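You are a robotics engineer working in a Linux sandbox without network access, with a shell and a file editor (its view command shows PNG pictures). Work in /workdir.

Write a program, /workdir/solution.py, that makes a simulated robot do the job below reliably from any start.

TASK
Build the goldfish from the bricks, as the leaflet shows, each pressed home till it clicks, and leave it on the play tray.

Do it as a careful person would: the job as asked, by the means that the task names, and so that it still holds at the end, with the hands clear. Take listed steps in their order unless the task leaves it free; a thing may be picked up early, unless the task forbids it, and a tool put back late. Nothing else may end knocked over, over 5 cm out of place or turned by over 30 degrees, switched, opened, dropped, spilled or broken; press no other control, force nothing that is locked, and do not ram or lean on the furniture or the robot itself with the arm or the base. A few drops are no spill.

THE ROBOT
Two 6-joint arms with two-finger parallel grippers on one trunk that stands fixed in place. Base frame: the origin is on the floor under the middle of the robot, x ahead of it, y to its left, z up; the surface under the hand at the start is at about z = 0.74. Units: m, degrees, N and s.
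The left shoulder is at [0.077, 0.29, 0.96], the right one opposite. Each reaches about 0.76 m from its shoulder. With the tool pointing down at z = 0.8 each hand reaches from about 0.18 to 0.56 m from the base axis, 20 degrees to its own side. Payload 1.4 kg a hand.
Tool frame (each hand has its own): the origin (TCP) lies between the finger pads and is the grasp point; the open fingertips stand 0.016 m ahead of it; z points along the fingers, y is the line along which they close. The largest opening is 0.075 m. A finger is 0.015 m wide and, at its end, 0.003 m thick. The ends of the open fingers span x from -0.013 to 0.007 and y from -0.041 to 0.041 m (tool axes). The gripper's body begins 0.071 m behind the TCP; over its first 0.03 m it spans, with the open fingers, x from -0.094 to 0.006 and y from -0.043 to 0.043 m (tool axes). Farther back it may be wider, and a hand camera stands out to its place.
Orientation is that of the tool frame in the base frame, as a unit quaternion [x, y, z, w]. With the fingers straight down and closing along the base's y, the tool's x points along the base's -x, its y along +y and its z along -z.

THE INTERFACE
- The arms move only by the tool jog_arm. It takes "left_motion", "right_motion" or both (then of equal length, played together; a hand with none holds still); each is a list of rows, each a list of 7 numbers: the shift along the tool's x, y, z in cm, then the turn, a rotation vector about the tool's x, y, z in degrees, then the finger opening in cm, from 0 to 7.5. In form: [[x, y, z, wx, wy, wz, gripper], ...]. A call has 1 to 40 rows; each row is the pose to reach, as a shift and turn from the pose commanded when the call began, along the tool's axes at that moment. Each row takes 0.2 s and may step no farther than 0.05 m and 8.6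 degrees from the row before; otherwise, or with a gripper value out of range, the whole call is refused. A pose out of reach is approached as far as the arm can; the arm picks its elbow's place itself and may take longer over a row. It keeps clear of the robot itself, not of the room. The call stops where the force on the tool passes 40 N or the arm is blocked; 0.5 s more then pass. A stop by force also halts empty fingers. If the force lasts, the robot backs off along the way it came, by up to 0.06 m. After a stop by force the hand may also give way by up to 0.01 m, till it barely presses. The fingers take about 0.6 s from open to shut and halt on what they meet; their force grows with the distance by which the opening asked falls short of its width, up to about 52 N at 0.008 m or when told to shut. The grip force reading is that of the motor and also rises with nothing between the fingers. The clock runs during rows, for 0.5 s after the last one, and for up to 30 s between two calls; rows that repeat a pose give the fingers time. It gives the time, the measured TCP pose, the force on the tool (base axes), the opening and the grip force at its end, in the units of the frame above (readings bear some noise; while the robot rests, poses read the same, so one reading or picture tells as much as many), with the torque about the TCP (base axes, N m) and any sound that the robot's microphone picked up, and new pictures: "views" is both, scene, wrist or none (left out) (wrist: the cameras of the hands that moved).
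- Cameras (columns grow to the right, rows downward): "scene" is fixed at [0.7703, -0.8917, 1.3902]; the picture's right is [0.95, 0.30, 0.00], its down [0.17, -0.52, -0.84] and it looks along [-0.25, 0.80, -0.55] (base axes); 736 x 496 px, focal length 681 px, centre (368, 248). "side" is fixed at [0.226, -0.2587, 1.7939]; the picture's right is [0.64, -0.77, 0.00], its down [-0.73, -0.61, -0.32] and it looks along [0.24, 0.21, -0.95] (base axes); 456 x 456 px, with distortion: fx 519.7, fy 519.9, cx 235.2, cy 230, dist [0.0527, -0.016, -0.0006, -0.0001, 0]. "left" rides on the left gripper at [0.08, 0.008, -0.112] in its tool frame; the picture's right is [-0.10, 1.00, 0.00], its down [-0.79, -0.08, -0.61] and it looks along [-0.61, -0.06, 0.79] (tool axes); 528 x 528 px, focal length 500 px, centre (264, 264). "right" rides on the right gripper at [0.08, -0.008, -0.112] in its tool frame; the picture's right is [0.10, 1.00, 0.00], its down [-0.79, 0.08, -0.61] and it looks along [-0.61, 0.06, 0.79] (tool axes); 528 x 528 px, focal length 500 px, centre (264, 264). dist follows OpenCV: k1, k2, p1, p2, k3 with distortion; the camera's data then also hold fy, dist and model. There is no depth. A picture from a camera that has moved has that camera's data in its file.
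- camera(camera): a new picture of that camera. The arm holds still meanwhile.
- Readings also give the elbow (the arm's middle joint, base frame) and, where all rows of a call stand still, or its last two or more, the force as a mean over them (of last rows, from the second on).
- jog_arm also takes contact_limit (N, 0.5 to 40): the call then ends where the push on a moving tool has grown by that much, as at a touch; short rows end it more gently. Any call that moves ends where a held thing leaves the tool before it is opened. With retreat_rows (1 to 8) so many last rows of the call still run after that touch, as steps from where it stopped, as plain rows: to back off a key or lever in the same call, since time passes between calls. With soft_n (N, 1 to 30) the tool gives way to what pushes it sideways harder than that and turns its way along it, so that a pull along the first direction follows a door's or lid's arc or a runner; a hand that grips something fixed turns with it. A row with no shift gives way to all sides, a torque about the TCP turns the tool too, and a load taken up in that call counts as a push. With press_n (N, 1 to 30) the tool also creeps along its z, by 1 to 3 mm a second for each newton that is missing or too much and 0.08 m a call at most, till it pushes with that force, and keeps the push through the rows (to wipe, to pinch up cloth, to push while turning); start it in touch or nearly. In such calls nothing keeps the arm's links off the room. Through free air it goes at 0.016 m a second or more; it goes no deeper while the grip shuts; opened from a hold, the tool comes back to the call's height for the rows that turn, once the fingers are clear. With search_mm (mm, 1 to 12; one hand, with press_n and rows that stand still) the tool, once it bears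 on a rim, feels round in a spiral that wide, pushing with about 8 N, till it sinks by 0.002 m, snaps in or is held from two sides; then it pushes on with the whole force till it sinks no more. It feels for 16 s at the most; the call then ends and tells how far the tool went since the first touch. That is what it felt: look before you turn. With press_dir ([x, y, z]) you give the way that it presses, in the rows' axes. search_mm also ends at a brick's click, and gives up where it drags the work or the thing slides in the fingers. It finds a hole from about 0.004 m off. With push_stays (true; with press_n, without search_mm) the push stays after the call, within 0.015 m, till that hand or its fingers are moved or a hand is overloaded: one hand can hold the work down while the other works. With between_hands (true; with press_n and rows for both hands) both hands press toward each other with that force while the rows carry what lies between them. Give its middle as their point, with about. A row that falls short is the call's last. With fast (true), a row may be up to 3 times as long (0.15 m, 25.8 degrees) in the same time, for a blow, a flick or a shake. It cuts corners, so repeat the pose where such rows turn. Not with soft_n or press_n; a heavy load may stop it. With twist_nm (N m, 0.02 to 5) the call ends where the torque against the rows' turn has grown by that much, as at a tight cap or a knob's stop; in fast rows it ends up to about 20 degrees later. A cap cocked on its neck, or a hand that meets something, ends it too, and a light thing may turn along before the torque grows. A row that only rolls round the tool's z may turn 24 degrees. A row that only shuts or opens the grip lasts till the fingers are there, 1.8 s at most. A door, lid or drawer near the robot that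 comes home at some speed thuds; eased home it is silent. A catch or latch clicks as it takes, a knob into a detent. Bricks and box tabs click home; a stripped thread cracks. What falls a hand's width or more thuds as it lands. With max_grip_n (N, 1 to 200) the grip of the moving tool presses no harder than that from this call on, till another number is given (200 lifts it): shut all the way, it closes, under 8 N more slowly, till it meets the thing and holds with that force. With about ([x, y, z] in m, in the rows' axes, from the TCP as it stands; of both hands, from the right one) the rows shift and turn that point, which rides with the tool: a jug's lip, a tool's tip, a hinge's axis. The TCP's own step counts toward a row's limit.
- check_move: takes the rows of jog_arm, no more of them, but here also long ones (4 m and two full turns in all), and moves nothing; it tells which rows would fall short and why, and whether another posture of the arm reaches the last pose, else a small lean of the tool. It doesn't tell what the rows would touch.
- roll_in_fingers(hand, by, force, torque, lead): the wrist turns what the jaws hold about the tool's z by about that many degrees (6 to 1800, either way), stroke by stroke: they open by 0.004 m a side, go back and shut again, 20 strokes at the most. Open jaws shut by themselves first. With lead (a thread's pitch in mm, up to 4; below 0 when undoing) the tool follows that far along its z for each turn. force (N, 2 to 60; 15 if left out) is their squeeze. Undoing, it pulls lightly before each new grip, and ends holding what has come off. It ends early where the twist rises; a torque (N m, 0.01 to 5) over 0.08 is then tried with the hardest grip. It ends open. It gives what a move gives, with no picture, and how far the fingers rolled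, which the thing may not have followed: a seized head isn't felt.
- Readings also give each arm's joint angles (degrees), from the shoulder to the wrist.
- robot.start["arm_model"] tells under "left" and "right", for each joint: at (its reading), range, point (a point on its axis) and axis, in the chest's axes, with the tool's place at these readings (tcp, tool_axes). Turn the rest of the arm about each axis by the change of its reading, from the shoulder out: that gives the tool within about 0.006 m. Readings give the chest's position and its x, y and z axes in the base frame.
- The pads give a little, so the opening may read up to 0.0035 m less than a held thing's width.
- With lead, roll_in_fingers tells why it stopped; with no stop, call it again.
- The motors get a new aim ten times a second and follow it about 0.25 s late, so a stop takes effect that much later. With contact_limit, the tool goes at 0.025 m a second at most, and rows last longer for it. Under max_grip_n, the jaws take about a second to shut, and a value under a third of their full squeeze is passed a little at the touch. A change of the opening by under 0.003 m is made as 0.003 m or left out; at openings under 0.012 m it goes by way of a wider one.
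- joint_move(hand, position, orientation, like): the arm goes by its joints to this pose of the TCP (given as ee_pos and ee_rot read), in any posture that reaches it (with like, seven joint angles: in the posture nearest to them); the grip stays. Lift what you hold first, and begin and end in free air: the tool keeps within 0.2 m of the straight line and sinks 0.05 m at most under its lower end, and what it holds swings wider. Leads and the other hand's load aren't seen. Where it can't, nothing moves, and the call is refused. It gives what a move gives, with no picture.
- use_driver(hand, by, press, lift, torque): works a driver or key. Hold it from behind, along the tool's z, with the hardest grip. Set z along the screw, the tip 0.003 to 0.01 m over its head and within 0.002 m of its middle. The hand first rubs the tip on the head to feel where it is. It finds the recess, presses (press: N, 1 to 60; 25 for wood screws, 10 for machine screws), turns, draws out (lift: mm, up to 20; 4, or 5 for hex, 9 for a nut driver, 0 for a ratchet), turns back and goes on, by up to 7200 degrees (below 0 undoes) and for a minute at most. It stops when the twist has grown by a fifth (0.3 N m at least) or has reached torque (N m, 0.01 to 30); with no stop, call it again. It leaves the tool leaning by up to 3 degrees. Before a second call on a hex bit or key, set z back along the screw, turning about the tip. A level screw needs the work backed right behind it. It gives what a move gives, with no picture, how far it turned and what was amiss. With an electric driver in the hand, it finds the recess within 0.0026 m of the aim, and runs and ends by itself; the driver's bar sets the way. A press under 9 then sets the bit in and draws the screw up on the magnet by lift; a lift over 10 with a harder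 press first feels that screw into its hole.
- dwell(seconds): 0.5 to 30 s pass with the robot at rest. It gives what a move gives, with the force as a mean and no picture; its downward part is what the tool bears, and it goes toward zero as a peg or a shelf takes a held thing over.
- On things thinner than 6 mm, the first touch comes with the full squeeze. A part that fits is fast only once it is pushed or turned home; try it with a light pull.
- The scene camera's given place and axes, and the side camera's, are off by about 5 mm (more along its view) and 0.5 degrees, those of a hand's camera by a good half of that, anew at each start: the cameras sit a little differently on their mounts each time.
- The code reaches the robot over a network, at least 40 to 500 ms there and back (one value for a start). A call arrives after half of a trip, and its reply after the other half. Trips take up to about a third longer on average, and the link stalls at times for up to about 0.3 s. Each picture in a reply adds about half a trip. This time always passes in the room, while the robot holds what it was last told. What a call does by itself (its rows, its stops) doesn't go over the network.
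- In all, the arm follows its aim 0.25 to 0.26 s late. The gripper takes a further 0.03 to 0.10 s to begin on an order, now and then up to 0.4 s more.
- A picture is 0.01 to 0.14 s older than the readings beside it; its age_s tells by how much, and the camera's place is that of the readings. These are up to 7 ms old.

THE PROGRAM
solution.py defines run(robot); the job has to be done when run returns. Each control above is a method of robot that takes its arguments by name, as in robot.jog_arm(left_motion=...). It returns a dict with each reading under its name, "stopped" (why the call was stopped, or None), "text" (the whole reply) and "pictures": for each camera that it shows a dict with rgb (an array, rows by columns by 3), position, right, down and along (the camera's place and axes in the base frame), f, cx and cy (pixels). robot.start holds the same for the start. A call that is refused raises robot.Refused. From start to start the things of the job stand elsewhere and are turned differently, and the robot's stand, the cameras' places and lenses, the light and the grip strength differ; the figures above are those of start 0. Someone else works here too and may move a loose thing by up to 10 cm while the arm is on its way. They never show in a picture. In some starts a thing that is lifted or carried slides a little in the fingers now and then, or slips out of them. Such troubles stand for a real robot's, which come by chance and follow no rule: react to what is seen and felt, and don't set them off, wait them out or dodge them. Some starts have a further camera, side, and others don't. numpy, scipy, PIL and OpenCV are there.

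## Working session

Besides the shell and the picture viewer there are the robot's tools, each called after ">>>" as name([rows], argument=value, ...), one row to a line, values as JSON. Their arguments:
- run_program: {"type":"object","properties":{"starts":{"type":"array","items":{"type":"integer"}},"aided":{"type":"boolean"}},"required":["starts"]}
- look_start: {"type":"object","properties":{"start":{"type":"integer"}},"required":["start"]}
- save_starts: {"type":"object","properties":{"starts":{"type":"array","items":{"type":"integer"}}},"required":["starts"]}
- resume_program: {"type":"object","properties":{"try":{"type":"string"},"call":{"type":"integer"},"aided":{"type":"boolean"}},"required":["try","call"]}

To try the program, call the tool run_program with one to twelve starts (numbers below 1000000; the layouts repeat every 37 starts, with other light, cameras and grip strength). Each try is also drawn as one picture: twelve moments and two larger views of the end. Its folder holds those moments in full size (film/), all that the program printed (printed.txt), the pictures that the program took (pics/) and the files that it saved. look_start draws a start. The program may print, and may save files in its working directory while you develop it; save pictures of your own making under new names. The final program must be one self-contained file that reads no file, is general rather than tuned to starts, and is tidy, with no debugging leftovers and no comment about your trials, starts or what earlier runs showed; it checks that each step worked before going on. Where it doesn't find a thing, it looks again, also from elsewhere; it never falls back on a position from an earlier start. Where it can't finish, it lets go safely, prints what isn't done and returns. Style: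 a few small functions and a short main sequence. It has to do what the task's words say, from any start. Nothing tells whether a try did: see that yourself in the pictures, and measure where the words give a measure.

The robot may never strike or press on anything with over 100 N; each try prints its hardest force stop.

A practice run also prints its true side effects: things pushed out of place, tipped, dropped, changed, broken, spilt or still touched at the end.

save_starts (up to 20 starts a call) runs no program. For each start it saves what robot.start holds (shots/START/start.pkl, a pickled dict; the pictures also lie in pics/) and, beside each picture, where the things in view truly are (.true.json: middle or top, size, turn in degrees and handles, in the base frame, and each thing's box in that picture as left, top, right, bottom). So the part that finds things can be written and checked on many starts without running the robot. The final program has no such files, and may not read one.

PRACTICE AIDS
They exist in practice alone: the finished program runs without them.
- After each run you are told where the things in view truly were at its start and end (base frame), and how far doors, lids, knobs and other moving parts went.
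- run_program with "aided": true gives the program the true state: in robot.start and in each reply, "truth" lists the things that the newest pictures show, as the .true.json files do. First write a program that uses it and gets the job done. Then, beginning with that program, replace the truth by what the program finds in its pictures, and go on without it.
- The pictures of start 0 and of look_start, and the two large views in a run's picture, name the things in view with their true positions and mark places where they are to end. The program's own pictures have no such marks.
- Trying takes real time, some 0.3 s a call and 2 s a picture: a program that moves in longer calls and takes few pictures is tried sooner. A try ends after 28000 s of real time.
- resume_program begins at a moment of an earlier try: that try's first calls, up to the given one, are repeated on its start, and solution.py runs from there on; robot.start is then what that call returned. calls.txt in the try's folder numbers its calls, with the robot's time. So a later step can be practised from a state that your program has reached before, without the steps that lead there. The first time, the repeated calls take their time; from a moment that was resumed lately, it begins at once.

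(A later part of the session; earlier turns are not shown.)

```bash
cd /workdir && cat src/e_scene.py src/g_handle.py src/z_main.py
```

```text
# ---------------------------------------------------------------- what is where

EASEL_LEAN = np.tan(np.radians(27))


class Scene:
    """The arms, the tray, the base plate with what is built on it, and the loose bricks."""

    def __init__(self, arms, tray, base):
        self.arms, self.tray, self.base = arms, tray, base
        self.built, self.loose, self.merit = alone(BASE), [], 0.6

    def merge(self, seen, wanted):
        """Keeps, of the known and the newly seen bricks, the surest ones that the wanted shapes allow."""
        bricks, self.loose = sorted(self.loose + seen, key=lambda brick: -brick.score), []
        for brick in bricks:
            middle = apply(brick.pose, brick.shape.middle)
            if sum(known.shape is brick.shape for known in self.loose) < wanted.count(brick.shape) \
                    and self.within_reach(middle) and clear_of(self.things(), middle[None], 0.002):
                self.loose.append(brick)

    def within_reach(self, point):
        along, beyond, height = apply(inv(self.tray), point)
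        return abs(along) < TRAY_HALF[0] + 0.12 and -TRAY_HALF[1] - 0.15 < beyond < TRAY_HALF[1] + 0.01 and height > -0.008

    def things(self, without=None, model=True):
        return [(brick.shape, brick.pose) for brick in self.loose if brick is not without] \
            + [(shape, self.base @ place) for shape, place in self.built if model]

    def clear(self, points, without=None, model=True, grow=0.0):
        """Whether the points keep off the table, the bricks and the leaflet that leans behind the tray."""
        _, beyond, height = apply(inv(self.tray), points).T
        return height.min() > -0.006 and (beyond - height * EASEL_LEAN).max() < TRAY_HALF[1] + 0.012 \
            and clear_of(self.things(without, model), points, grow)

    def room_for(self, grip, pose, without=None, model=True):
        return self.clear(apply(pose @ grip.pose, hand_points(grip.width, grip.wide, 0.002)), without, model)

    def on_tray(self, points, margin):
        return (np.abs(apply(inv(self.tray), points)[:, :2]) < TRAY_HALF - margin).all()

    def free_places(self, brick, yaws):
        """Poses on the tray where the brick could lie, turned any way, and a cost for those that are cramped."""
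        radius, things = norm(brick.shape.extent[:2]), self.things(brick)
        ends = TRAY_HALF - radius - 0.022
        spots = apply(self.tray, np.mgrid[-1:1:25j, -1:1:9j, 0:1].reshape(3, -1).T * (*ends, 0))
        disc = np.vstack([circle(0, 0, 0.003, share * radius + 0.008, 16)[:, :3] for share in (0, 0.5, 1)])
        spots = [spot for spot in spots if clear_of(things, spot + disc, 0.003)]
        poses = np.reshape([flat(*spot[:2], TRAY_TOP, yaw) for spot in spots for yaw in yaws], (-1, 4, 4))
        return poses, np.repeat([not clear_of(things, spot + disc, 0.013) for spot in spots], len(yaws))

    def plate_places(self, needed):
        """Poses to which the base plate can slide straight over the tray, with the model off the needed points."""
        rim = BASE.edges[BASE.edges[:, 2] == 0][::4, :3] + 0.003 * UP
        loose = self.things(model=False)
        for along, across, yaw in product(np.arange(-9, 10) * 0.02, np.arange(-12, 13) * 0.012, range(-30, 31, 10)):
            shift = self.tray[:3, :2] @ (along, across)
            way = [flat(*self.base[:3, 3] + share * shift, yaw_of(self.base) + share * yaw)
                   for share in (1, 0.75, 0.5, 0.25)[:3 + (norm(shift) > 0.12)]]
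            if self.on_tray(apply(way[0], BASE.corners), 0.018) \
                    and clear_of(self.built, apply(inv(way[0]), needed), 0.012) \
                    and clear_of(loose, np.vstack([apply(pose, rim) for pose in way]), 0.016):
                yield way[0]


# ---------------------------------------------------------------- taking and putting down

def see_brick(scene, view, brick, pose, wide):
    """Where a loose brick lies that is expected near a pose, in plain view or partly behind other things."""
    shape, masks, things = brick.shape, colour_masks(view, scene.tray), scene.things(brick)
    search = dict(reach=55, yaws=(-8, -4, 0, 4, 8), depths=(0.96, 1, 1.04)) if wide else dict(reach=20)
    around = [(other, frame(pos=(pose - brick.pose)[:3, 3]) @ place) for other, place in things]
    for others in ([], around):
        seen, merit = fit(view, alone(shape), pose, [0.01, 0.01, 0.005, 0.03, 0.03, 0.15], others, **search)
        least = 0.36 if likeness(view, masks, alone(shape), seen, others) > 0 else 1 if others else SURE
        if merit > least and clear_of(things, apply(seen, shape.middle[None])):
            return seen
    if not wide and hidden_share(around, shape, pose, view.pose[None, :3, 3]) > 0.4:
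        return pose
    raise Trouble(f"the {shape.name} isn't where it was")


def see_load(arm, view, others=()):
    """Measures how the held brick sits in the fingers; it may have slid or turned there."""
    load, parts = arm.load, alone(arm.load.shape)
    pose, merit = fit(view, parts, arm.tool() @ load.pose, HELD, others, reach=12)
    if merit < 0.85 * load.score:
        guesses = [arm.tool() @ frame(turn('y', angle)) @ load.pose for angle in range(-24, 25, 8)]
        pose, merit = max([(pose, merit)] + [fit(view, parts, guess, LOOSE, others, 35, depths=(0.96, 1, 1.04))
                                             for guess in guesses], key=merit_of)
    if merit < 0.3 or arm.width() < 0.004:
        raise Trouble(f"the {load.shape.name} isn't seen in the fingers")
    load.pose, load.score = inv(arm.tool()) @ pose, merit
    return pose


def follow_load(arm, view, others):
    """Like `see_load`; but the distance from the camera, which is hard to see, changes only as far as a slide shows."""
    load, pose = arm.load, arm.tool() @ arm.load.pose
    sight = frame(view.pose[:3, :3], apply(pose, load.shape.height * UP))
    seen, merit = fit(view, [(load.shape, inv(sight) @ pose)], sight, ACROSS_SIGHT, others, reach=8)
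    if merit < 0.88 * load.score or norm((seen - sight)[:3, 3]) > 0.0005:
        seen, ray = see_load(arm, view, others) @ inv(pose) @ sight, unit((sight - view.pose)[:3, 3])
        moved = (seen - sight)[:3, 3]
        limit = 2 * norm(np.cross(moved, ray))
        seen[:3, 3] += ray * (np.clip(moved @ ray, -limit, limit) - moved @ ray)
    load.pose, load.score = inv(arm.tool()) @ seen @ inv(sight) @ pose, max(load.score * 0.97, (merit + load.score) / 2)
    return arm.tool() @ load.pose


def see_model(scene, view, others=(), guesses=()):
    """Where the base plate is: near one of the guesses, near its last pose, or anywhere else in the picture."""
    pose, merit, masks = None, 0.0, colour_masks(view, scene.tray)
    for guess in [*guesses, scene.base]:
        pose, merit = max((pose, merit), fit_model(view, masks, scene.built, guess, others), key=merit_of)
        if merit > 0.9 * scene.merit:
            break
    else:
        found, better = find_model(view, scene.tray, scene.built, [*guesses, scene.base][0], others)
        pose, merit = (found, better) if better > 1.1 * merit else (pose, merit)
    if merit < SURE and (merit < 0.34 or likeness(view, masks, scene.built, pose, others, fuss=5) <= 0):
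        raise Trouble("the base plate isn't where it was")
    scene.merit = merit
    return pose


def straddle(scene, arm, grip, pose, see, good=lambda tool: True):
    """Brings the open fingers round a thing, again if they don't stand well; returns its pose."""
    travel(scene, arm, raised(pose @ grip.approach, 0.04), grip.wide)
    pose, bias = see(arm.view(), pose, True), np.zeros(3)
    for attempt in range(6):
        goal = frame(pos=bias) @ squared(pose) @ grip.approach
        arm.move(*[raised(arm.tool(), 0.025)] * (attempt > 0), raised(goal, 0.022), goal, look=True)
        pose = see(arm.view(), pose, False)
        miss = (pose @ grip.approach - arm.tool())[:3, 3]
        slack = 0.0015 + 0.0004 * attempt
        if norm(miss[:2]) < 2 * slack and -slack < miss[2] < 0.004 and (good(inv(pose) @ arm.tool()) or attempt > 3):
            return pose
        bias = np.clip(bias + 0.6 * miss, -0.004, 0.004)
    raise Trouble("the fingers didn't get round the brick")


def feel_for_stud(arm):
    """Centres an eye between the fingers, raises them till they can close over its body, and rests them on that."""
    start = arm.tool()
    for rise in (0.008, 0.014):
        if arm.grip(0.013) < 0.0138:
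            break
        arm.grip(0.022)
        arm.move(raised(start, rise))
    out, _, up = arm.axes() @ (start - arm.tool())[:3, 3]
    arm.opening = 0.013
    arm.bear(apply(arm.tool(), FINGERTIP * UP), (out, up - 0.002), (0, -1.5))


def take(job, brick, route, good=lambda tool: True):
    """Picks a loose brick up. `good` tells whether a tool pose, in the brick's axes, will do."""
    scene, (arm, grip, source) = job.scene, route
    grip.wear(grips(brick.shape))
    try:
        brick.pose = straddle(scene, job.use(arm), grip, source,
                              lambda view, pose, wide: see_brick(scene, view, brick, pose, wide), good)
    finally:
        scene.loose.remove(brick)
    if grip.by_stud:
        feel_for_stud(arm)
    if not -0.004 < arm.grip(0) - grip.width < 0.002:
        raise Trouble(f"the {brick.shape.name} wasn't gripped squarely")
    load = arm.load = Brick(brick.shape, inv(grip.pose) if grip.by_stud else inv(arm.tool()) @ brick.pose, 0.55)
    arm.glide([arm.joints_for(raised(arm.tool(), 0.03))], look=True)
    see_load(arm, arm.view())
    if grip.by_stud:
        ray = (load.pose - arm.mount)[:3, 3]
        load.pose[:3, 3] -= ray * ((grip.pose @ load.pose)[2, 3] + 0.0004) / (grip.pose[2, :3] @ ray)
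    return arm


def let_go(scene, arm):
    """Opens the fingers as far as there is room and lifts the hand clear."""
    width, tool = arm.width(), arm.tool()
    near = [(shape, pose) for shape, pose in scene.things() if shape is not BASE]
    room = [gap for gap in (0.014, 0.009)
            if clear_of(near, apply(tool, hand_points(width + 0.005, width + gap, 0.0)))]
    arm.load = None
    arm.grip(width + max(room + [0.005]))
    arm.move(raised(arm.tool(), 0.035), look=True)


def put_down(scene, arm, pose):
    """Sets the held brick down on the tray at this pose."""
    travel(scene, arm, raised(pose @ inv(arm.load.pose), 0.03))
    with suppress(Trouble):
        see_load(arm, arm.view())
    arm.move(raised(pose @ inv(arm.load.pose), -0.004))
    brick = Brick(*arm.carried()[0])
    let_go(scene, arm)
    leant = lean_of(brick.pose) > 5
    brick.pose = on_table(see_brick(scene, arm.view(), brick, on_table(brick.pose) if leant else brick.pose, leant))
    scene.loose.append(brick)
    return brick


def reach_model(job, arm, grip):
    """Brings the fingers to a place on the base plate or on what is built."""
    scene = job.scene
    scene.base = straddle(scene, job.use(arm), grip, scene.base, lambda view, pose, _: see_model(scene, view, (), [pose]))


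def shift_plate(job, needed=np.empty((0, 3))):
    """Slides the base plate over the tray, off the needed points, or if the arms can work on it much better elsewhere."""
    scene, work = job.scene, workload(job.scene, job.left_to_do())
    turns = 2 if len(scene.built) == 1 else 1
    scene.base = min(spins(BASE, scene.base)[:turns], key=work)
    now = np.inf if len(needed) else work(scene.base)
    places = sorted(((min(map(work, spins(BASE, pose)[:turns])) + 60 * norm((pose - scene.base)[:2, 3]), pose)
                     for pose in scene.plate_places(needed)), key=lambda place: place[0])
    for cost, target in places[:30]:
        route = cost < now - 4 - len(job.done()) / 2 and plate_route(scene, target)
        if route:
            break
    else:
        return
    arm, grip = route
    grip.wear(plate_grips())
    reach_model(job, arm, grip)
    arm.grip(0)
    held = inv(arm.tool()) @ scene.base
    way = [flat(*(scene.base + share * (target - scene.base))[:3, 3],
                yaw_of(scene.base) + share * wrap(yaw_of(target) - yaw_of(scene.base))) for share in (0, 0.5, 1)]
    arm.move(*[raised(pose, 0.004) @ inv(held) for pose in way], raised(target, -0.003) @ inv(held))
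    scene.base = arm.tool() @ held
    arm.grip(arm.width() + 0.005)
    arm.move(raised(arm.tool(), 0.035), look=True)
    scene.base = min(spins(BASE, see_model(scene, arm.view()))[:turns], key=work)


def make_room(job, brick):
    """Moves away what keeps the hand from a brick; returns a route for picking that up, or None."""
    scene, route = job.scene, rescue_route(Scene(job.arms, job.scene.tray, np.eye(4)), brick)
    if not route:
        return None
    needed = apply(brick.pose @ route[1].pose, hand_points(route[1].width, route[1].wide, 0.002))
    for other in list(scene.loose):
        route = other is not brick and not clear_of([(other.shape, other.pose)], needed) and rescue_route(scene, other)
        if route:
            arm = take(job, other, route)
            put_down(scene, arm, parking_place(scene, arm))
    if not clear_of(scene.built, apply(inv(scene.base), needed)):
        shift_plate(job, needed)
    return rescue_route(scene, brick)


# ---------------------------------------------------------------- the job

PATIENCE, LONGEST = 12, 7200


def fetch(job, step):
    """Picks up the step's brick with a grip that suits its seat, moving it elsewhere first if need be."""
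    scene = job.scene
    bricks = [brick for brick in scene.loose if brick.shape is step.shape]
    if not bricks:
        raise Trouble(f"no loose {step.shape.name} is to be seen")
    brick = min(bricks, key=lambda brick: (not brick.astray(), direct_costs(scene, step, brick.pose).min()))
    for _ in range(4):
        job.spot = brick.pose[:3, 3]
        route = lean_of(brick.pose) < 20 and direct_route(scene, step, brick, brick.pose)
        if route:
            grip = route[1]
            return take(job, brick, route, lambda tool: grip.by_stud or step.suits(tool, grip.width))
        route, stop = (None, None) if brick.astray() else detour(scene, step, brick)
        step.balks += not (route or brick.astray())
        if not route and (brick.astray() or step.balks > 1):
            route = rescue_route(scene, brick) or make_room(job, brick)
        if not route:
            scene.loose = [other for other in scene.loose if norm((other.pose - brick.pose)[:3, 3]) > 0.09]
            raise Trouble(f"the {step.shape.name} can't be fetched from where it seems to lie")
        arm = take(job, brick, route)
        brick = put_down(scene, arm, parking_place(scene, arm) if stop is None else stop)
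    raise Trouble(f"the {step.shape.name} can't be brought to its seat")


def lay_out(job):
    if not job.scene.loose:
        survey(job)
    shift_plate(job)


def add_brick(job, step):
    if step in job.left_to_do():
        if min(seat_costs(arm, step, job.scene.base).min() for arm in job.arms) > 6:
            shift_plate(job)
        arm = fetch(job, step)
        Seating(job.scene, arm, step).finish()
        job.scene.built.append((step.shape, step.place))
        let_go(job.scene, arm)
    make_fast(job)


def free_hand(job):
    """Lifts the hand clear, finds the model anew and sets down what the hand holds."""
    scene, arm = job.scene, job.arm
    if arm.load and arm.width() > 0.004:
        arm.move(raised(arm.tool(), 0.03))
    else:
        let_go(scene, arm)
    try:
        locate_model(job, arm)
    finally:
        if arm.load:
            put_down(scene, arm, parking_place(scene, arm))


def recover(job):
    near = [job.arm.tool()[:3, 3], job.spot]
    free_hand(job)
    if missing(job, 0):
        survey(job, near)
    shift_plate(job)


def persist(job, action, *details):
    """Carries an action out, starting over after each setback; tells whether it worked in the end."""
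    for setbacks in range(PATIENCE):
        if job.arm.reply['clock'] > LONGEST:
            break
        try:
            if setbacks and job.ready:
                recover(job)
            action(job, *details)
            return True
        except (Trouble, job.robot.Refused) as trouble:
            print(f"Setback: {trouble}")
    return False


def withdraw(job):
    """Sets down what is still held and takes the hand away from the work."""
    for _ in range(3):
        with suppress(Trouble, job.robot.Refused):
            if job.arm.load or job.arm.opening == 0:
                free_hand(job)
            return travel(job.scene, job.arm, resting(job.arm.hand), WIDEST, look=False)


def run(robot):
    job = Job(robot)
    going = persist(job, prepare) and persist(job, lay_out)
    while going and job.left_to_do():
        going = persist(job, add_brick, job.next_step())
    if job.scene:
        withdraw(job)
    if job.left_to_do():
        print("Not done; still to be fitted:", ', '.join(shape.name for shape in job.wanted()))
    elif job.unclicked() > 0:
        print(f"All bricks are in place, but {job.unclicked()} of them weren't heard to click.")
    else:
        print("The goldfish is built.")
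```

```bash
cd /workdir && cat src/h_seat.py dev/trace.py dev/tap.py dev/ed.py
```

```text
# ---------------------------------------------------------------- seating a brick

BLOOM = np.array([0.0003, 0.0003, 0])  # A bright brick seems to lie a little beyond its place.
AIMS = np.array([0, 0, 0, 0.3, -0.3, 0, 0.6, -0.6]) / 1000


class Seating:
    """Brings the held brick onto its studs.

    The arm is exact only across its own plane. So the brick is lined up that way in the air, set on the studs
    a little short of its seat, and drawn along the plane until it sinks in.
    """

    def __init__(self, scene, arm, step):
        self.scene, self.arm, self.step = scene, arm, step
        self.depths, self.contact, self.clicks, self.engaged = [0.0], [], arm.clicks, False
        self.aim, self.drift, self.urge = 0.0, 0.0, 0
        self.span = norm(step.studs - step.centre, axis=1).max()
        self.over = max(place[2, 3] + shape.height for shape, place in step.near) + 0.018
        self.force = 9 + 2.2 * len(step.studs)

    def tool_at(self, shift):
        return frame(pos=shift) @ self.scene.base @ self.step.place @ inv(self.arm.load.pose)

    def find_seat(self):
        """Hovers over the seat. Rows of studs look alike, so the hand steps aside till an end of the plate shows."""
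        arm, scene = self.arm, self.scene
        for aside, lead in ((0, 0.012), (0.035, 0.009), (0.07, 0.006), (-0.04, 0.006), (0.1, 0.005)):
            tool = self.tool_at((self.over + abs(aside)) * UP)
            travel(scene, arm, frame(pos=aside * unit(tool[:3, 0] * (1, 1, 0))) @ tool)
            view = arm.view()
            base, masks = see_model(scene, view, arm.carried()), colour_masks(view, scene.tray)
            here, *beside = (likeness(view, masks, scene.built, base @ hop, arm.carried()) for hop in HOPS)
            if here > max(beside) + lead and scene.merit > SURE and lean_of(base) < 8:
                scene.base = arm.level(base)
                break
        else:
            raise Trouble("the seat isn't to be made out")
        if leeway(arm.hand, arm.as_read(self.tool_at(0.01 * UP))) < 0.2:
            raise Trouble("the seat is out of reach with this grip")
        if norm((self.tool_at(self.over * UP) - arm.tool())[:3, 3]) > 0.025:
            travel(scene, arm, self.tool_at(self.over * UP))

    def look(self, afresh=False):
        """Finds the brick and its seat. A touch bends the arm, so the plate's pose is kept only from free air."""
        arm, scene, view = self.arm, self.scene, self.arm.view()
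        guesses = [arm.tool() @ pose for pose in self.contact]
        base = see_model(scene, view, arm.carried(), guesses)
        moves = [(base - guess)[:3] @ self.step.place[:, 3] @ base[:3, :2] for guess in guesses + [scene.base]]
        if (np.abs(moves) > (0.012, 0.02)).any(1).all():
            raise Trouble("the base plate has moved")
        others = [(shape, base @ place) for shape, place in scene.built[1:]]
        self.brick = follow_load(arm, view, others)
        self.seat, self.ray = base @ self.step.place, unit((self.brick - view.pose)[:3, 3])
        if afresh:
            # Over the pale tray a brick looks too far off, over the dark plate too near, unless it is black.
            seen = fit(view, alone(self.step.shape), self.brick, HELD, others)[0]
            self.depths = [0.55 * (seen - self.brick)[:3, 3] @ self.ray - 0.0006 * (self.step.shape is EYE)]
        self.measure()
        self.contact = [inv(arm.tool()) @ base] * int(self.gap < STUD_HEIGHT + 0.001)
        scene.base = scene.base if self.contact else base

    def measure(self):
        """The brick against its seat: outward, across, up, the turn, and the gap at its lowest stud."""
        self.depth = np.median(self.depths[-3:])
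        self.shift = frame(pos=self.ray * (self.depth - BLOOM * (self.step.shape is not EYE)))
        brick, centre = self.shift @ self.brick, self.step.centre
        self.point, self.turned = apply(brick, centre), yaw_of(inv(self.seat) @ brick)
        self.miss = self.point - apply(self.seat, centre)
        self.out, self.across, self.up = self.arm.axes() @ self.miss
        self.gap = apply(inv(self.seat) @ brick, self.step.studs)[:, 2].min()

    def feel_depth(self, most=0.0025):
        """Resting on the studs, and not on a plate beside them, the brick's height is known, and so its distance."""
        off, clearances = self.gap - STUD_HEIGHT, self.step.ways @ self.seat[:3, :3].T @ self.miss
        ledge = self.step.shape.height == PLATE and (clearances < 0.0015).any()
        if norm(self.miss[:2]) > 0.0011 and -most < off < (0.001 if ledge else most):
            self.depths += [self.depth - off / self.ray[2]] * (2 if off < 0 else 1)
            self.measure()

    def caught(self):
        return norm(self.miss[:2]) < 0.0015 and self.gap < STUD_HEIGHT - 0.0004

    def come_near(self):
        self.away = self.seat[:3, :3] @ self.step.ways.sum(0)
        self.side = 1 if self.arm.axes()[0] @ self.away > 0 else -1
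        shift = 0.003 * self.away + 0.002 * self.side * self.arm.axes()[0]
        heights = [self.over - 0.004] * int(self.up > self.over - 0.012) + [0.011]
        self.arm.move(*[self.tool_at(shift + height * UP) for height in heights], look=True)
        self.look()

    def sound(self):
        """Rests the brick on the studs well off its seat and its neighbours, only to feel its distance."""
        self.come_near()
        for shift in ((0.003 * self.side - self.out, STUD_HEIGHT - 0.002 - self.up), (0, 0)):
            self.arm.bear(self.point, shift, (0, -5))
            self.look()
            self.feel_depth(0.004)
        self.back_off()

    def line_up(self):
        """In the air, nudges shoulder and wrist joints, each only if what it mainly governs is off."""
        for count in range(9):
            errors = np.array([self.up - 0.009, self.out - 0.0025 * self.side,
                               self.across + self.drift - self.aim, self.turned])
            fine = 0.00022 + 0.00003 * count
            off = np.abs(errors) > (0.0035 if errors[0] < 0 else 0.007, 0.0025 if self.away.any() else 0.006, fine,
                                    np.degrees(fine / (self.span + 1e-6)))
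            if not off.any():
                return True
            rates, joints, turns = self.arm.rates(self.point), np.array([1, 3, 4, 5])[off], np.zeros(6)
            turns[joints] = np.linalg.solve(rates[np.ix_(np.array([2, 0, 1, 5])[off], joints)], -errors[off])
            sides = np.where(self.arm.axes() @ self.away @ rates[:3] > 0, 1, -1)
            sides[1] = -1
            self.arm.nudge(turns, sides)
            self.look()
        return False

    def draw_in(self):
        """Sets the brick on the studs, draws it over its seat and presses where it seems to sink in."""
        self.arm.bear(self.point, (0.0018 * self.side - self.out, STUD_HEIGHT - 0.001 - self.up), (0, -3.5))
        way, pull, passes, before, tried = -self.side, 0.9, 0, np.inf, np.inf
        for _ in range(10):
            self.look()
            self.feel_depth()
            stuck = abs(self.out - before) < max(0.0003, abs(before) / 2)
            close = abs(self.out) < np.interp(pull * stuck, [1.3, 1.8, 2.7], [0.0003, 0.0007, 0.0015])
            if (self.caught() or close and abs(self.across) < 0.001) and abs(self.out - tried) > 0.0002:
                if self.press_home():
                    return True
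                tried = self.out
            if way * self.out > 0.0007:
                way, passes = -way, passes + 1
            astray = abs(self.across + self.drift / 2 - self.aim) > 0.0007 + abs(self.drift) / 2
            if astray or self.gap > STUD_HEIGHT + 0.0018 or passes > 1 or pull > 3:
                return False
            before, pull = self.out, pull + 0.45 * stuck
            self.arm.bear(self.point, (way * max(0.0003 - way * self.out, 0.0003), 0), (way * pull, -4))
        return False

    def press_home(self):
        """Presses, and harder as long as the brick is on its way down; tells whether it is down."""
        for count in range(4):
            self.engaged = True
            self.arm.press(self.seat @ inv(self.shift @ self.brick) @ self.arm.tool(), self.point,
                           min(self.force + self.urge + 4 * count, 2 * self.force, 32))
            self.look()
            clicked = self.arm.clicks > self.clicks and (norm(np.cross(self.miss, self.ray)) < 0.001
                                                         or norm(self.miss[:2]) < 0.0025 and self.up < 0.0015)
            down = clicked or (self.caught() and self.up < 0.0015)
            self.engaged = down or self.gap < STUD_HEIGHT - 0.0009
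            if clicked or (down and count) or not self.engaged:
                break
        self.urge += 2
        self.arm.relax()
        return down

    def back_off(self):
        """Lifts the brick off the studs; tells whether it came free."""
        self.arm.move(raised(self.arm.tool(), max(0.014 - self.up, 0.003)), look=True)
        self.look()
        self.engaged &= bool(self.contact)
        return not self.contact

    def attempt(self):
        """One go at the seat. If it fails, the next allows for how far the brick drifted aside on the studs."""
        self.come_near()
        if self.line_up():
            across, depth = self.across, self.depth
            if self.draw_in():
                return True
            drift = self.across - across - (self.depth - depth) * self.ray @ self.arm.axes()[1]
            self.drift = 0.3 * self.drift + 0.5 * np.clip(drift, -0.001, 0.001)
        puzzled = abs(self.gap - STUD_HEIGHT) > 0.001
        if not self.back_off():
            self.arm.move(self.tool_at(self.up * UP), look=True)
            self.look()
            return self.press_home() or self.caught()
        if puzzled:
            self.sound()
        return False

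    def finish(self):
        """Ends with the brick on its studs, as a rule all the way down. One that may stick there isn't pulled up."""
        self.find_seat()
        self.look(afresh=self.arm.width() > 2.5 * STUD_RADIUS)
        try:
            for self.aim in AIMS:
                if self.attempt():
                    return
            raise Trouble(f"the {self.step.shape.name} didn't go onto its studs")
        except Trouble:
            if not (self.engaged or self.caught()):
                raise


def tamp(job, spot):
    """Presses on a spot with the fingertips, harder each time, till no click is missing; tells whether it could."""
    route, before = tamping_route(job.scene, spot), job.unclicked()
    if route:
        arm, grip = route
        reach_model(job, arm, grip)
        out, _, up = arm.axes() @ (job.scene.base @ grip.pose - arm.tool())[:3, 3]
        arm.bear(apply(arm.tool(), FINGERTIP * UP), (out, up - 0.002), (0, -3))
        tool = arm.tool()
        for force in (7, 14, 22, 30) if spot[0] > TAIL_ROOT else (7, 14):
            if job.excused < job.unclicked() <= before:
                arm.press(tool, apply(tool, FINGERTIP * UP), force)
        arm.relax()
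        arm.move(raised(arm.tool(), 0.035), look=True)
    return bool(route)


def check_latest(job):
    """Unless its click was heard, the latest brick counts as built in only while it shows at its seat."""
    scene, view = job.scene, job.arm.view()
    scene.base = see_model(scene, view)
    *others, (shape, seat_pose) = [(shape, scene.base @ place) for shape, place in scene.built[1:]]
    pose, merit = fit(view, alone(shape), seat_pose, HELD, others, reach=8)
    off = norm(np.cross(apply(pose - seat_pose, shape.middle), unit((pose - view.pose)[:3, 3])))
    if job.unclicked() > job.excused and merit and (merit < 0.42 or off > 0.003):
        scene.built.pop()
        raise Trouble(f"the {shape.name} hasn't stayed on its studs")


def make_fast(job):
    """Presses on the latest bricks while clicks are missing; those that stay away get another try at the end."""
    check_latest(job)
    job.excused, tamped = job.excused if job.left_to_do() else 0, 0
    for spot in (spot for step in reversed(job.done()) for spot in step.pressing_spots):
        if job.unclicked() > job.excused and tamped < 4 and tamp(job, spot):
            tamped += 1
            if tamped == 1:
                check_latest(job)
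    job.excused = job.unclicked()
import sys as _sys, copy as _copy
_G = globals(); _R = {}
def say(*a): print(len(_R['r'].log) - 1, *a, flush=True, file=_R['f'])
def _wrap(owner, name, after=None, before=None):
    f = owner[name] if isinstance(owner, dict) else getattr(owner, name)
    def g(*a, **k):
        if before: before(*a, **k)
        try: r = f(*a, **k)
        except Trouble as e:
            if not getattr(e, 'told', 0): e.told = 1; say('TROUBLE in', name, e)
            raise
        if after: after(r, *a, **k)
        return r
    if isinstance(owner, dict): owner[name] = g
    else: setattr(owner, name, g)
def xy(p): return None if p is None else np.r_[p[:3, 3] * 1000, yaw_of(p), lean_of(p)].round(1)
def _state(job):
    sc = job.scene; sh = [s for s, _ in LEAFLET]
    if sc is None: return None
    return dict(tray=sc.tray, base=sc.base, built=[(sh.index(s), p) for s, p in sc.built[1:]], loose=[(sh.index(b.shape), b.pose, b.score) for b in sc.loose], hand=job.arm and job.arm.hand, merit=sc.merit,
                arms={a.hand: dict(error=a.error, offset=a.offset.copy(), mount=a.mount, command=a.command, opening=a.opening, clicks=a.clicks, lags=a.lags.copy(), load=a.load and (sh.index(a.load.shape), a.load.pose, a.load.score)) for a in job.arms})
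def _note(tag): _R['r'].note(tag, _state(_R['job']))
_wrap(Job, '__init__', lambda r, job, robot: _R.update(job=job))
_wrap(Arm, 'view', lambda r, a: _note('view'))
_wrap(Arm, 'play', lambda r, a, *x, **k: [say('   ', l) for l in extra(a.reply)[0] if not l.startswith('stops so')])
_wrap(Arm, 'level', lambda r, a, *x: say('level', a.hand, mm(frame(a.error))[3:], a.offset * 1e3, xy(r)))
_wrap(_G, 'fit', lambda r, *a, **k: _R.update(merit=round(r[1], 2), off=round(1000 * norm(np.cross(apply(r[0] - a[2], a[1][0][0].middle), unit((r[0] - a[0].pose)[:3, 3]))), 2)))
_wrap(_G, 'calibrate', lambda r, *a: say('mount', mm(r[0]), round(r[1], 2)))
_wrap(_G, 'find_tray', lambda r, *a: say('tray', xy(r[0]), round(r[1], 2)))
_wrap(_G, 'find_model', lambda r, *a: say('find_model', xy(r[0]), round(r[1], 2)))
_wrap(_G, 'note_bricks', lambda r, job, *a, **k: say('noted', job.arm.hand, len(job.scene.loose), 'of', len(job.left_to_do()), [(b.shape.name, round(float(b.score), 2)) for b in job.scene.loose if b.score < .68]))
_wrap(_G, 'see_brick', lambda r, sc, v, b, pose, wide: say('  see', b.shape.name, mm(inv(pose) @ r), _R['merit']))
_wrap(_G, 'see_model'); _wrap(_G, 'see_load', lambda r, a, *x: say('    load', mm(inv(_R['lp']) @ a.load.pose), round(a.load.score, 2)), lambda a, *x: _R.update(lp=a.load.pose)); _wrap(_G, 'recover', None, lambda j: (_note('recover'), say('RECOVER'))); _wrap(_G, 'fetch'); _wrap(_G, 'travel')
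_wrap(_G, 'straddle', lambda r, sc, a, grip, *x: say('  straddled', mm(inv(grip.pose) @ inv(r) @ a.tool())))
_wrap(_G, 'take', lambda a, job, b, route, *x: say('  held', mm(route[1].pose @ a.load.pose), round(a.load.score, 2), a.width()),
      lambda job, b, route, *x: say(' take', b.shape.name, route[0].hand, 'yaw', round(yaw_of(route[1].pose @ flat(0, 0, 0, 90)) - 90), 'tilt', route[1].tilt, 'tip', route[1].tip * 1000, 'at', xy(route[2])))
_wrap(_G, 'put_down', None, lambda sc, a, pose, *x: say(' put_down', xy(pose)))
_wrap(_G, 'shift_plate', lambda r, job, *a: say('plate', xy(job.scene.base)))
_wrap(_G, 'add_brick', lambda r, job, st: say('DONE', len(job.scene.built) - 1, 'unclicked', job.unclicked(), 'merit', round(job.scene.merit, 2), 'clock', job.arm.reply['clock'], 'real', round(time.time() - _R['r'].t0)),
      lambda job, st: (_note('step'), say('STEP', len(job.scene.built), st.shape.name)))
def _look(r, s, *a, **k):
    say('   ', _sys._getframe(2).f_code.co_name[:7].ljust(7), np.array([s.out * 1e3, s.across * 1e3, s.up * 1e3, s.gap * 1e3, s.turned, lean_of(inv(s.seat) @ s.brick)]), 'd', round(s.depth * 1e3, 2), 'm', round(s.arm.load.score, 2), round(s.scene.merit, 2), 'F', (s.arm.reply.get(s.arm.hand + '_mean force') or s.arm.value('ft_force'))[2])
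_wrap(Seating, 'look', _look)
_wrap(Seating, 'come_near', lambda r, s: say('  attempt aim', round(s.aim * 1e3, 1), round(s.drift * 1e3, 2), 'away', s.arm.axes() @ s.away, 'side', s.side, 'q', s.arm.joints().round()))
_wrap(_G, 'tamp', lambda r, job, spot: r and say(' tamped', (spot[:2] / PITCH + (5, 3)).round(1), round(spot[2] * 1000), r, 'unclicked', job.unclicked()))
_wrap(_G, 'feel_for_stud', lambda r, a: say('  felt', a.width()))
_wrap(_G, 'rescue_route', lambda r, *a: say('  rescue')); _wrap(_G, 'make_room', None, lambda *a: say('MAKE ROOM')); _wrap(_G, 'prepare'); _wrap(_G, 'check_latest', lambda r, job: say('  checked', _R['merit'], _R['off'], job.unclicked())); _wrap(Seating, 'find_seat'); _wrap(_G, 'free_hand')
_wrap(_G, 'note_strays', lambda r, job, v: say('strays', [(b.shape.name, round(float(b.score), 2), xy(b.pose)) for b in job.scene.loose if b.astray() or b.score < .7]))
_run = run
def run(robot):
    robot = _R['r'] = Tap(robot); _R['f'] = open('trace.txt', 'w')
    try: _run(robot)
    except Exception: traceback.print_exc(file=_sys.stdout)
    finally: robot.save(); print('BUILT', _R['job'].scene and len(_R['job'].scene.built) - 1)


import pickle, time, traceback
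class Tap:
    """dev only: records every call"""
    def __init__(s, robot):
        s._r, s.start, s.Refused, s.t0 = robot, robot.start, robot.Refused, time.time()
        s.log = [('start', {}, s.slim(robot.start), 0, 0)]; s.notes = []
    def slim(s, r):
        return {**r, 'pictures': {k: {a: b for a, b in p.items() if a != 'rgb'} for k, p in (r.get('pictures') or {}).items()}}
    def __getattr__(s, name):
        def call(**kw):
            t = time.time(); r = getattr(s._r, name)(**kw); s.log.append((name, kw, s.slim(r), t - s.t0, time.time() - t)); return r
        return call
    def note(s, *a): s.notes.append((len(s.log) - 1,) + a)
    def save(s):
        pickle.dump((s.log, s.notes), open('log.pkl', 'wb'))
        print('real time', round(time.time() - s.t0), 'in calls', round(sum(l[4] for l in s.log)), 'calls', len(s.log), 'pictures', sum(len(l[2]['pictures']) for l in s.log), 'clock', s.log[-1][2].get('clock'))
np.set_printoptions(precision=2, suppress=True, linewidth=170)
def mm(T): 
    e = untwist(T); return np.r_[e[:3] * 1000, np.degrees(e[3:])]
def extra(r): return [l for l in r['text'].split('\n') if not l.startswith(('left_', 'right_', 'chest', 'clock', 'left joints', 'right joints'))], r['stopped']
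def sub(path, old, new):
    path='/workdir/'+path; s=open(path).read(); assert s.count(old)==1,(path,old,s.count(old)); open(path,'w').write(s.replace(old,new))
def cut(path, a, b, new):
    path='/workdir/'+path; s=open(path).read(); i=s.index(a); j=s.index(b,i) if b else len(s); open(path,'w').write(s[:i]+new+s[j:])
```

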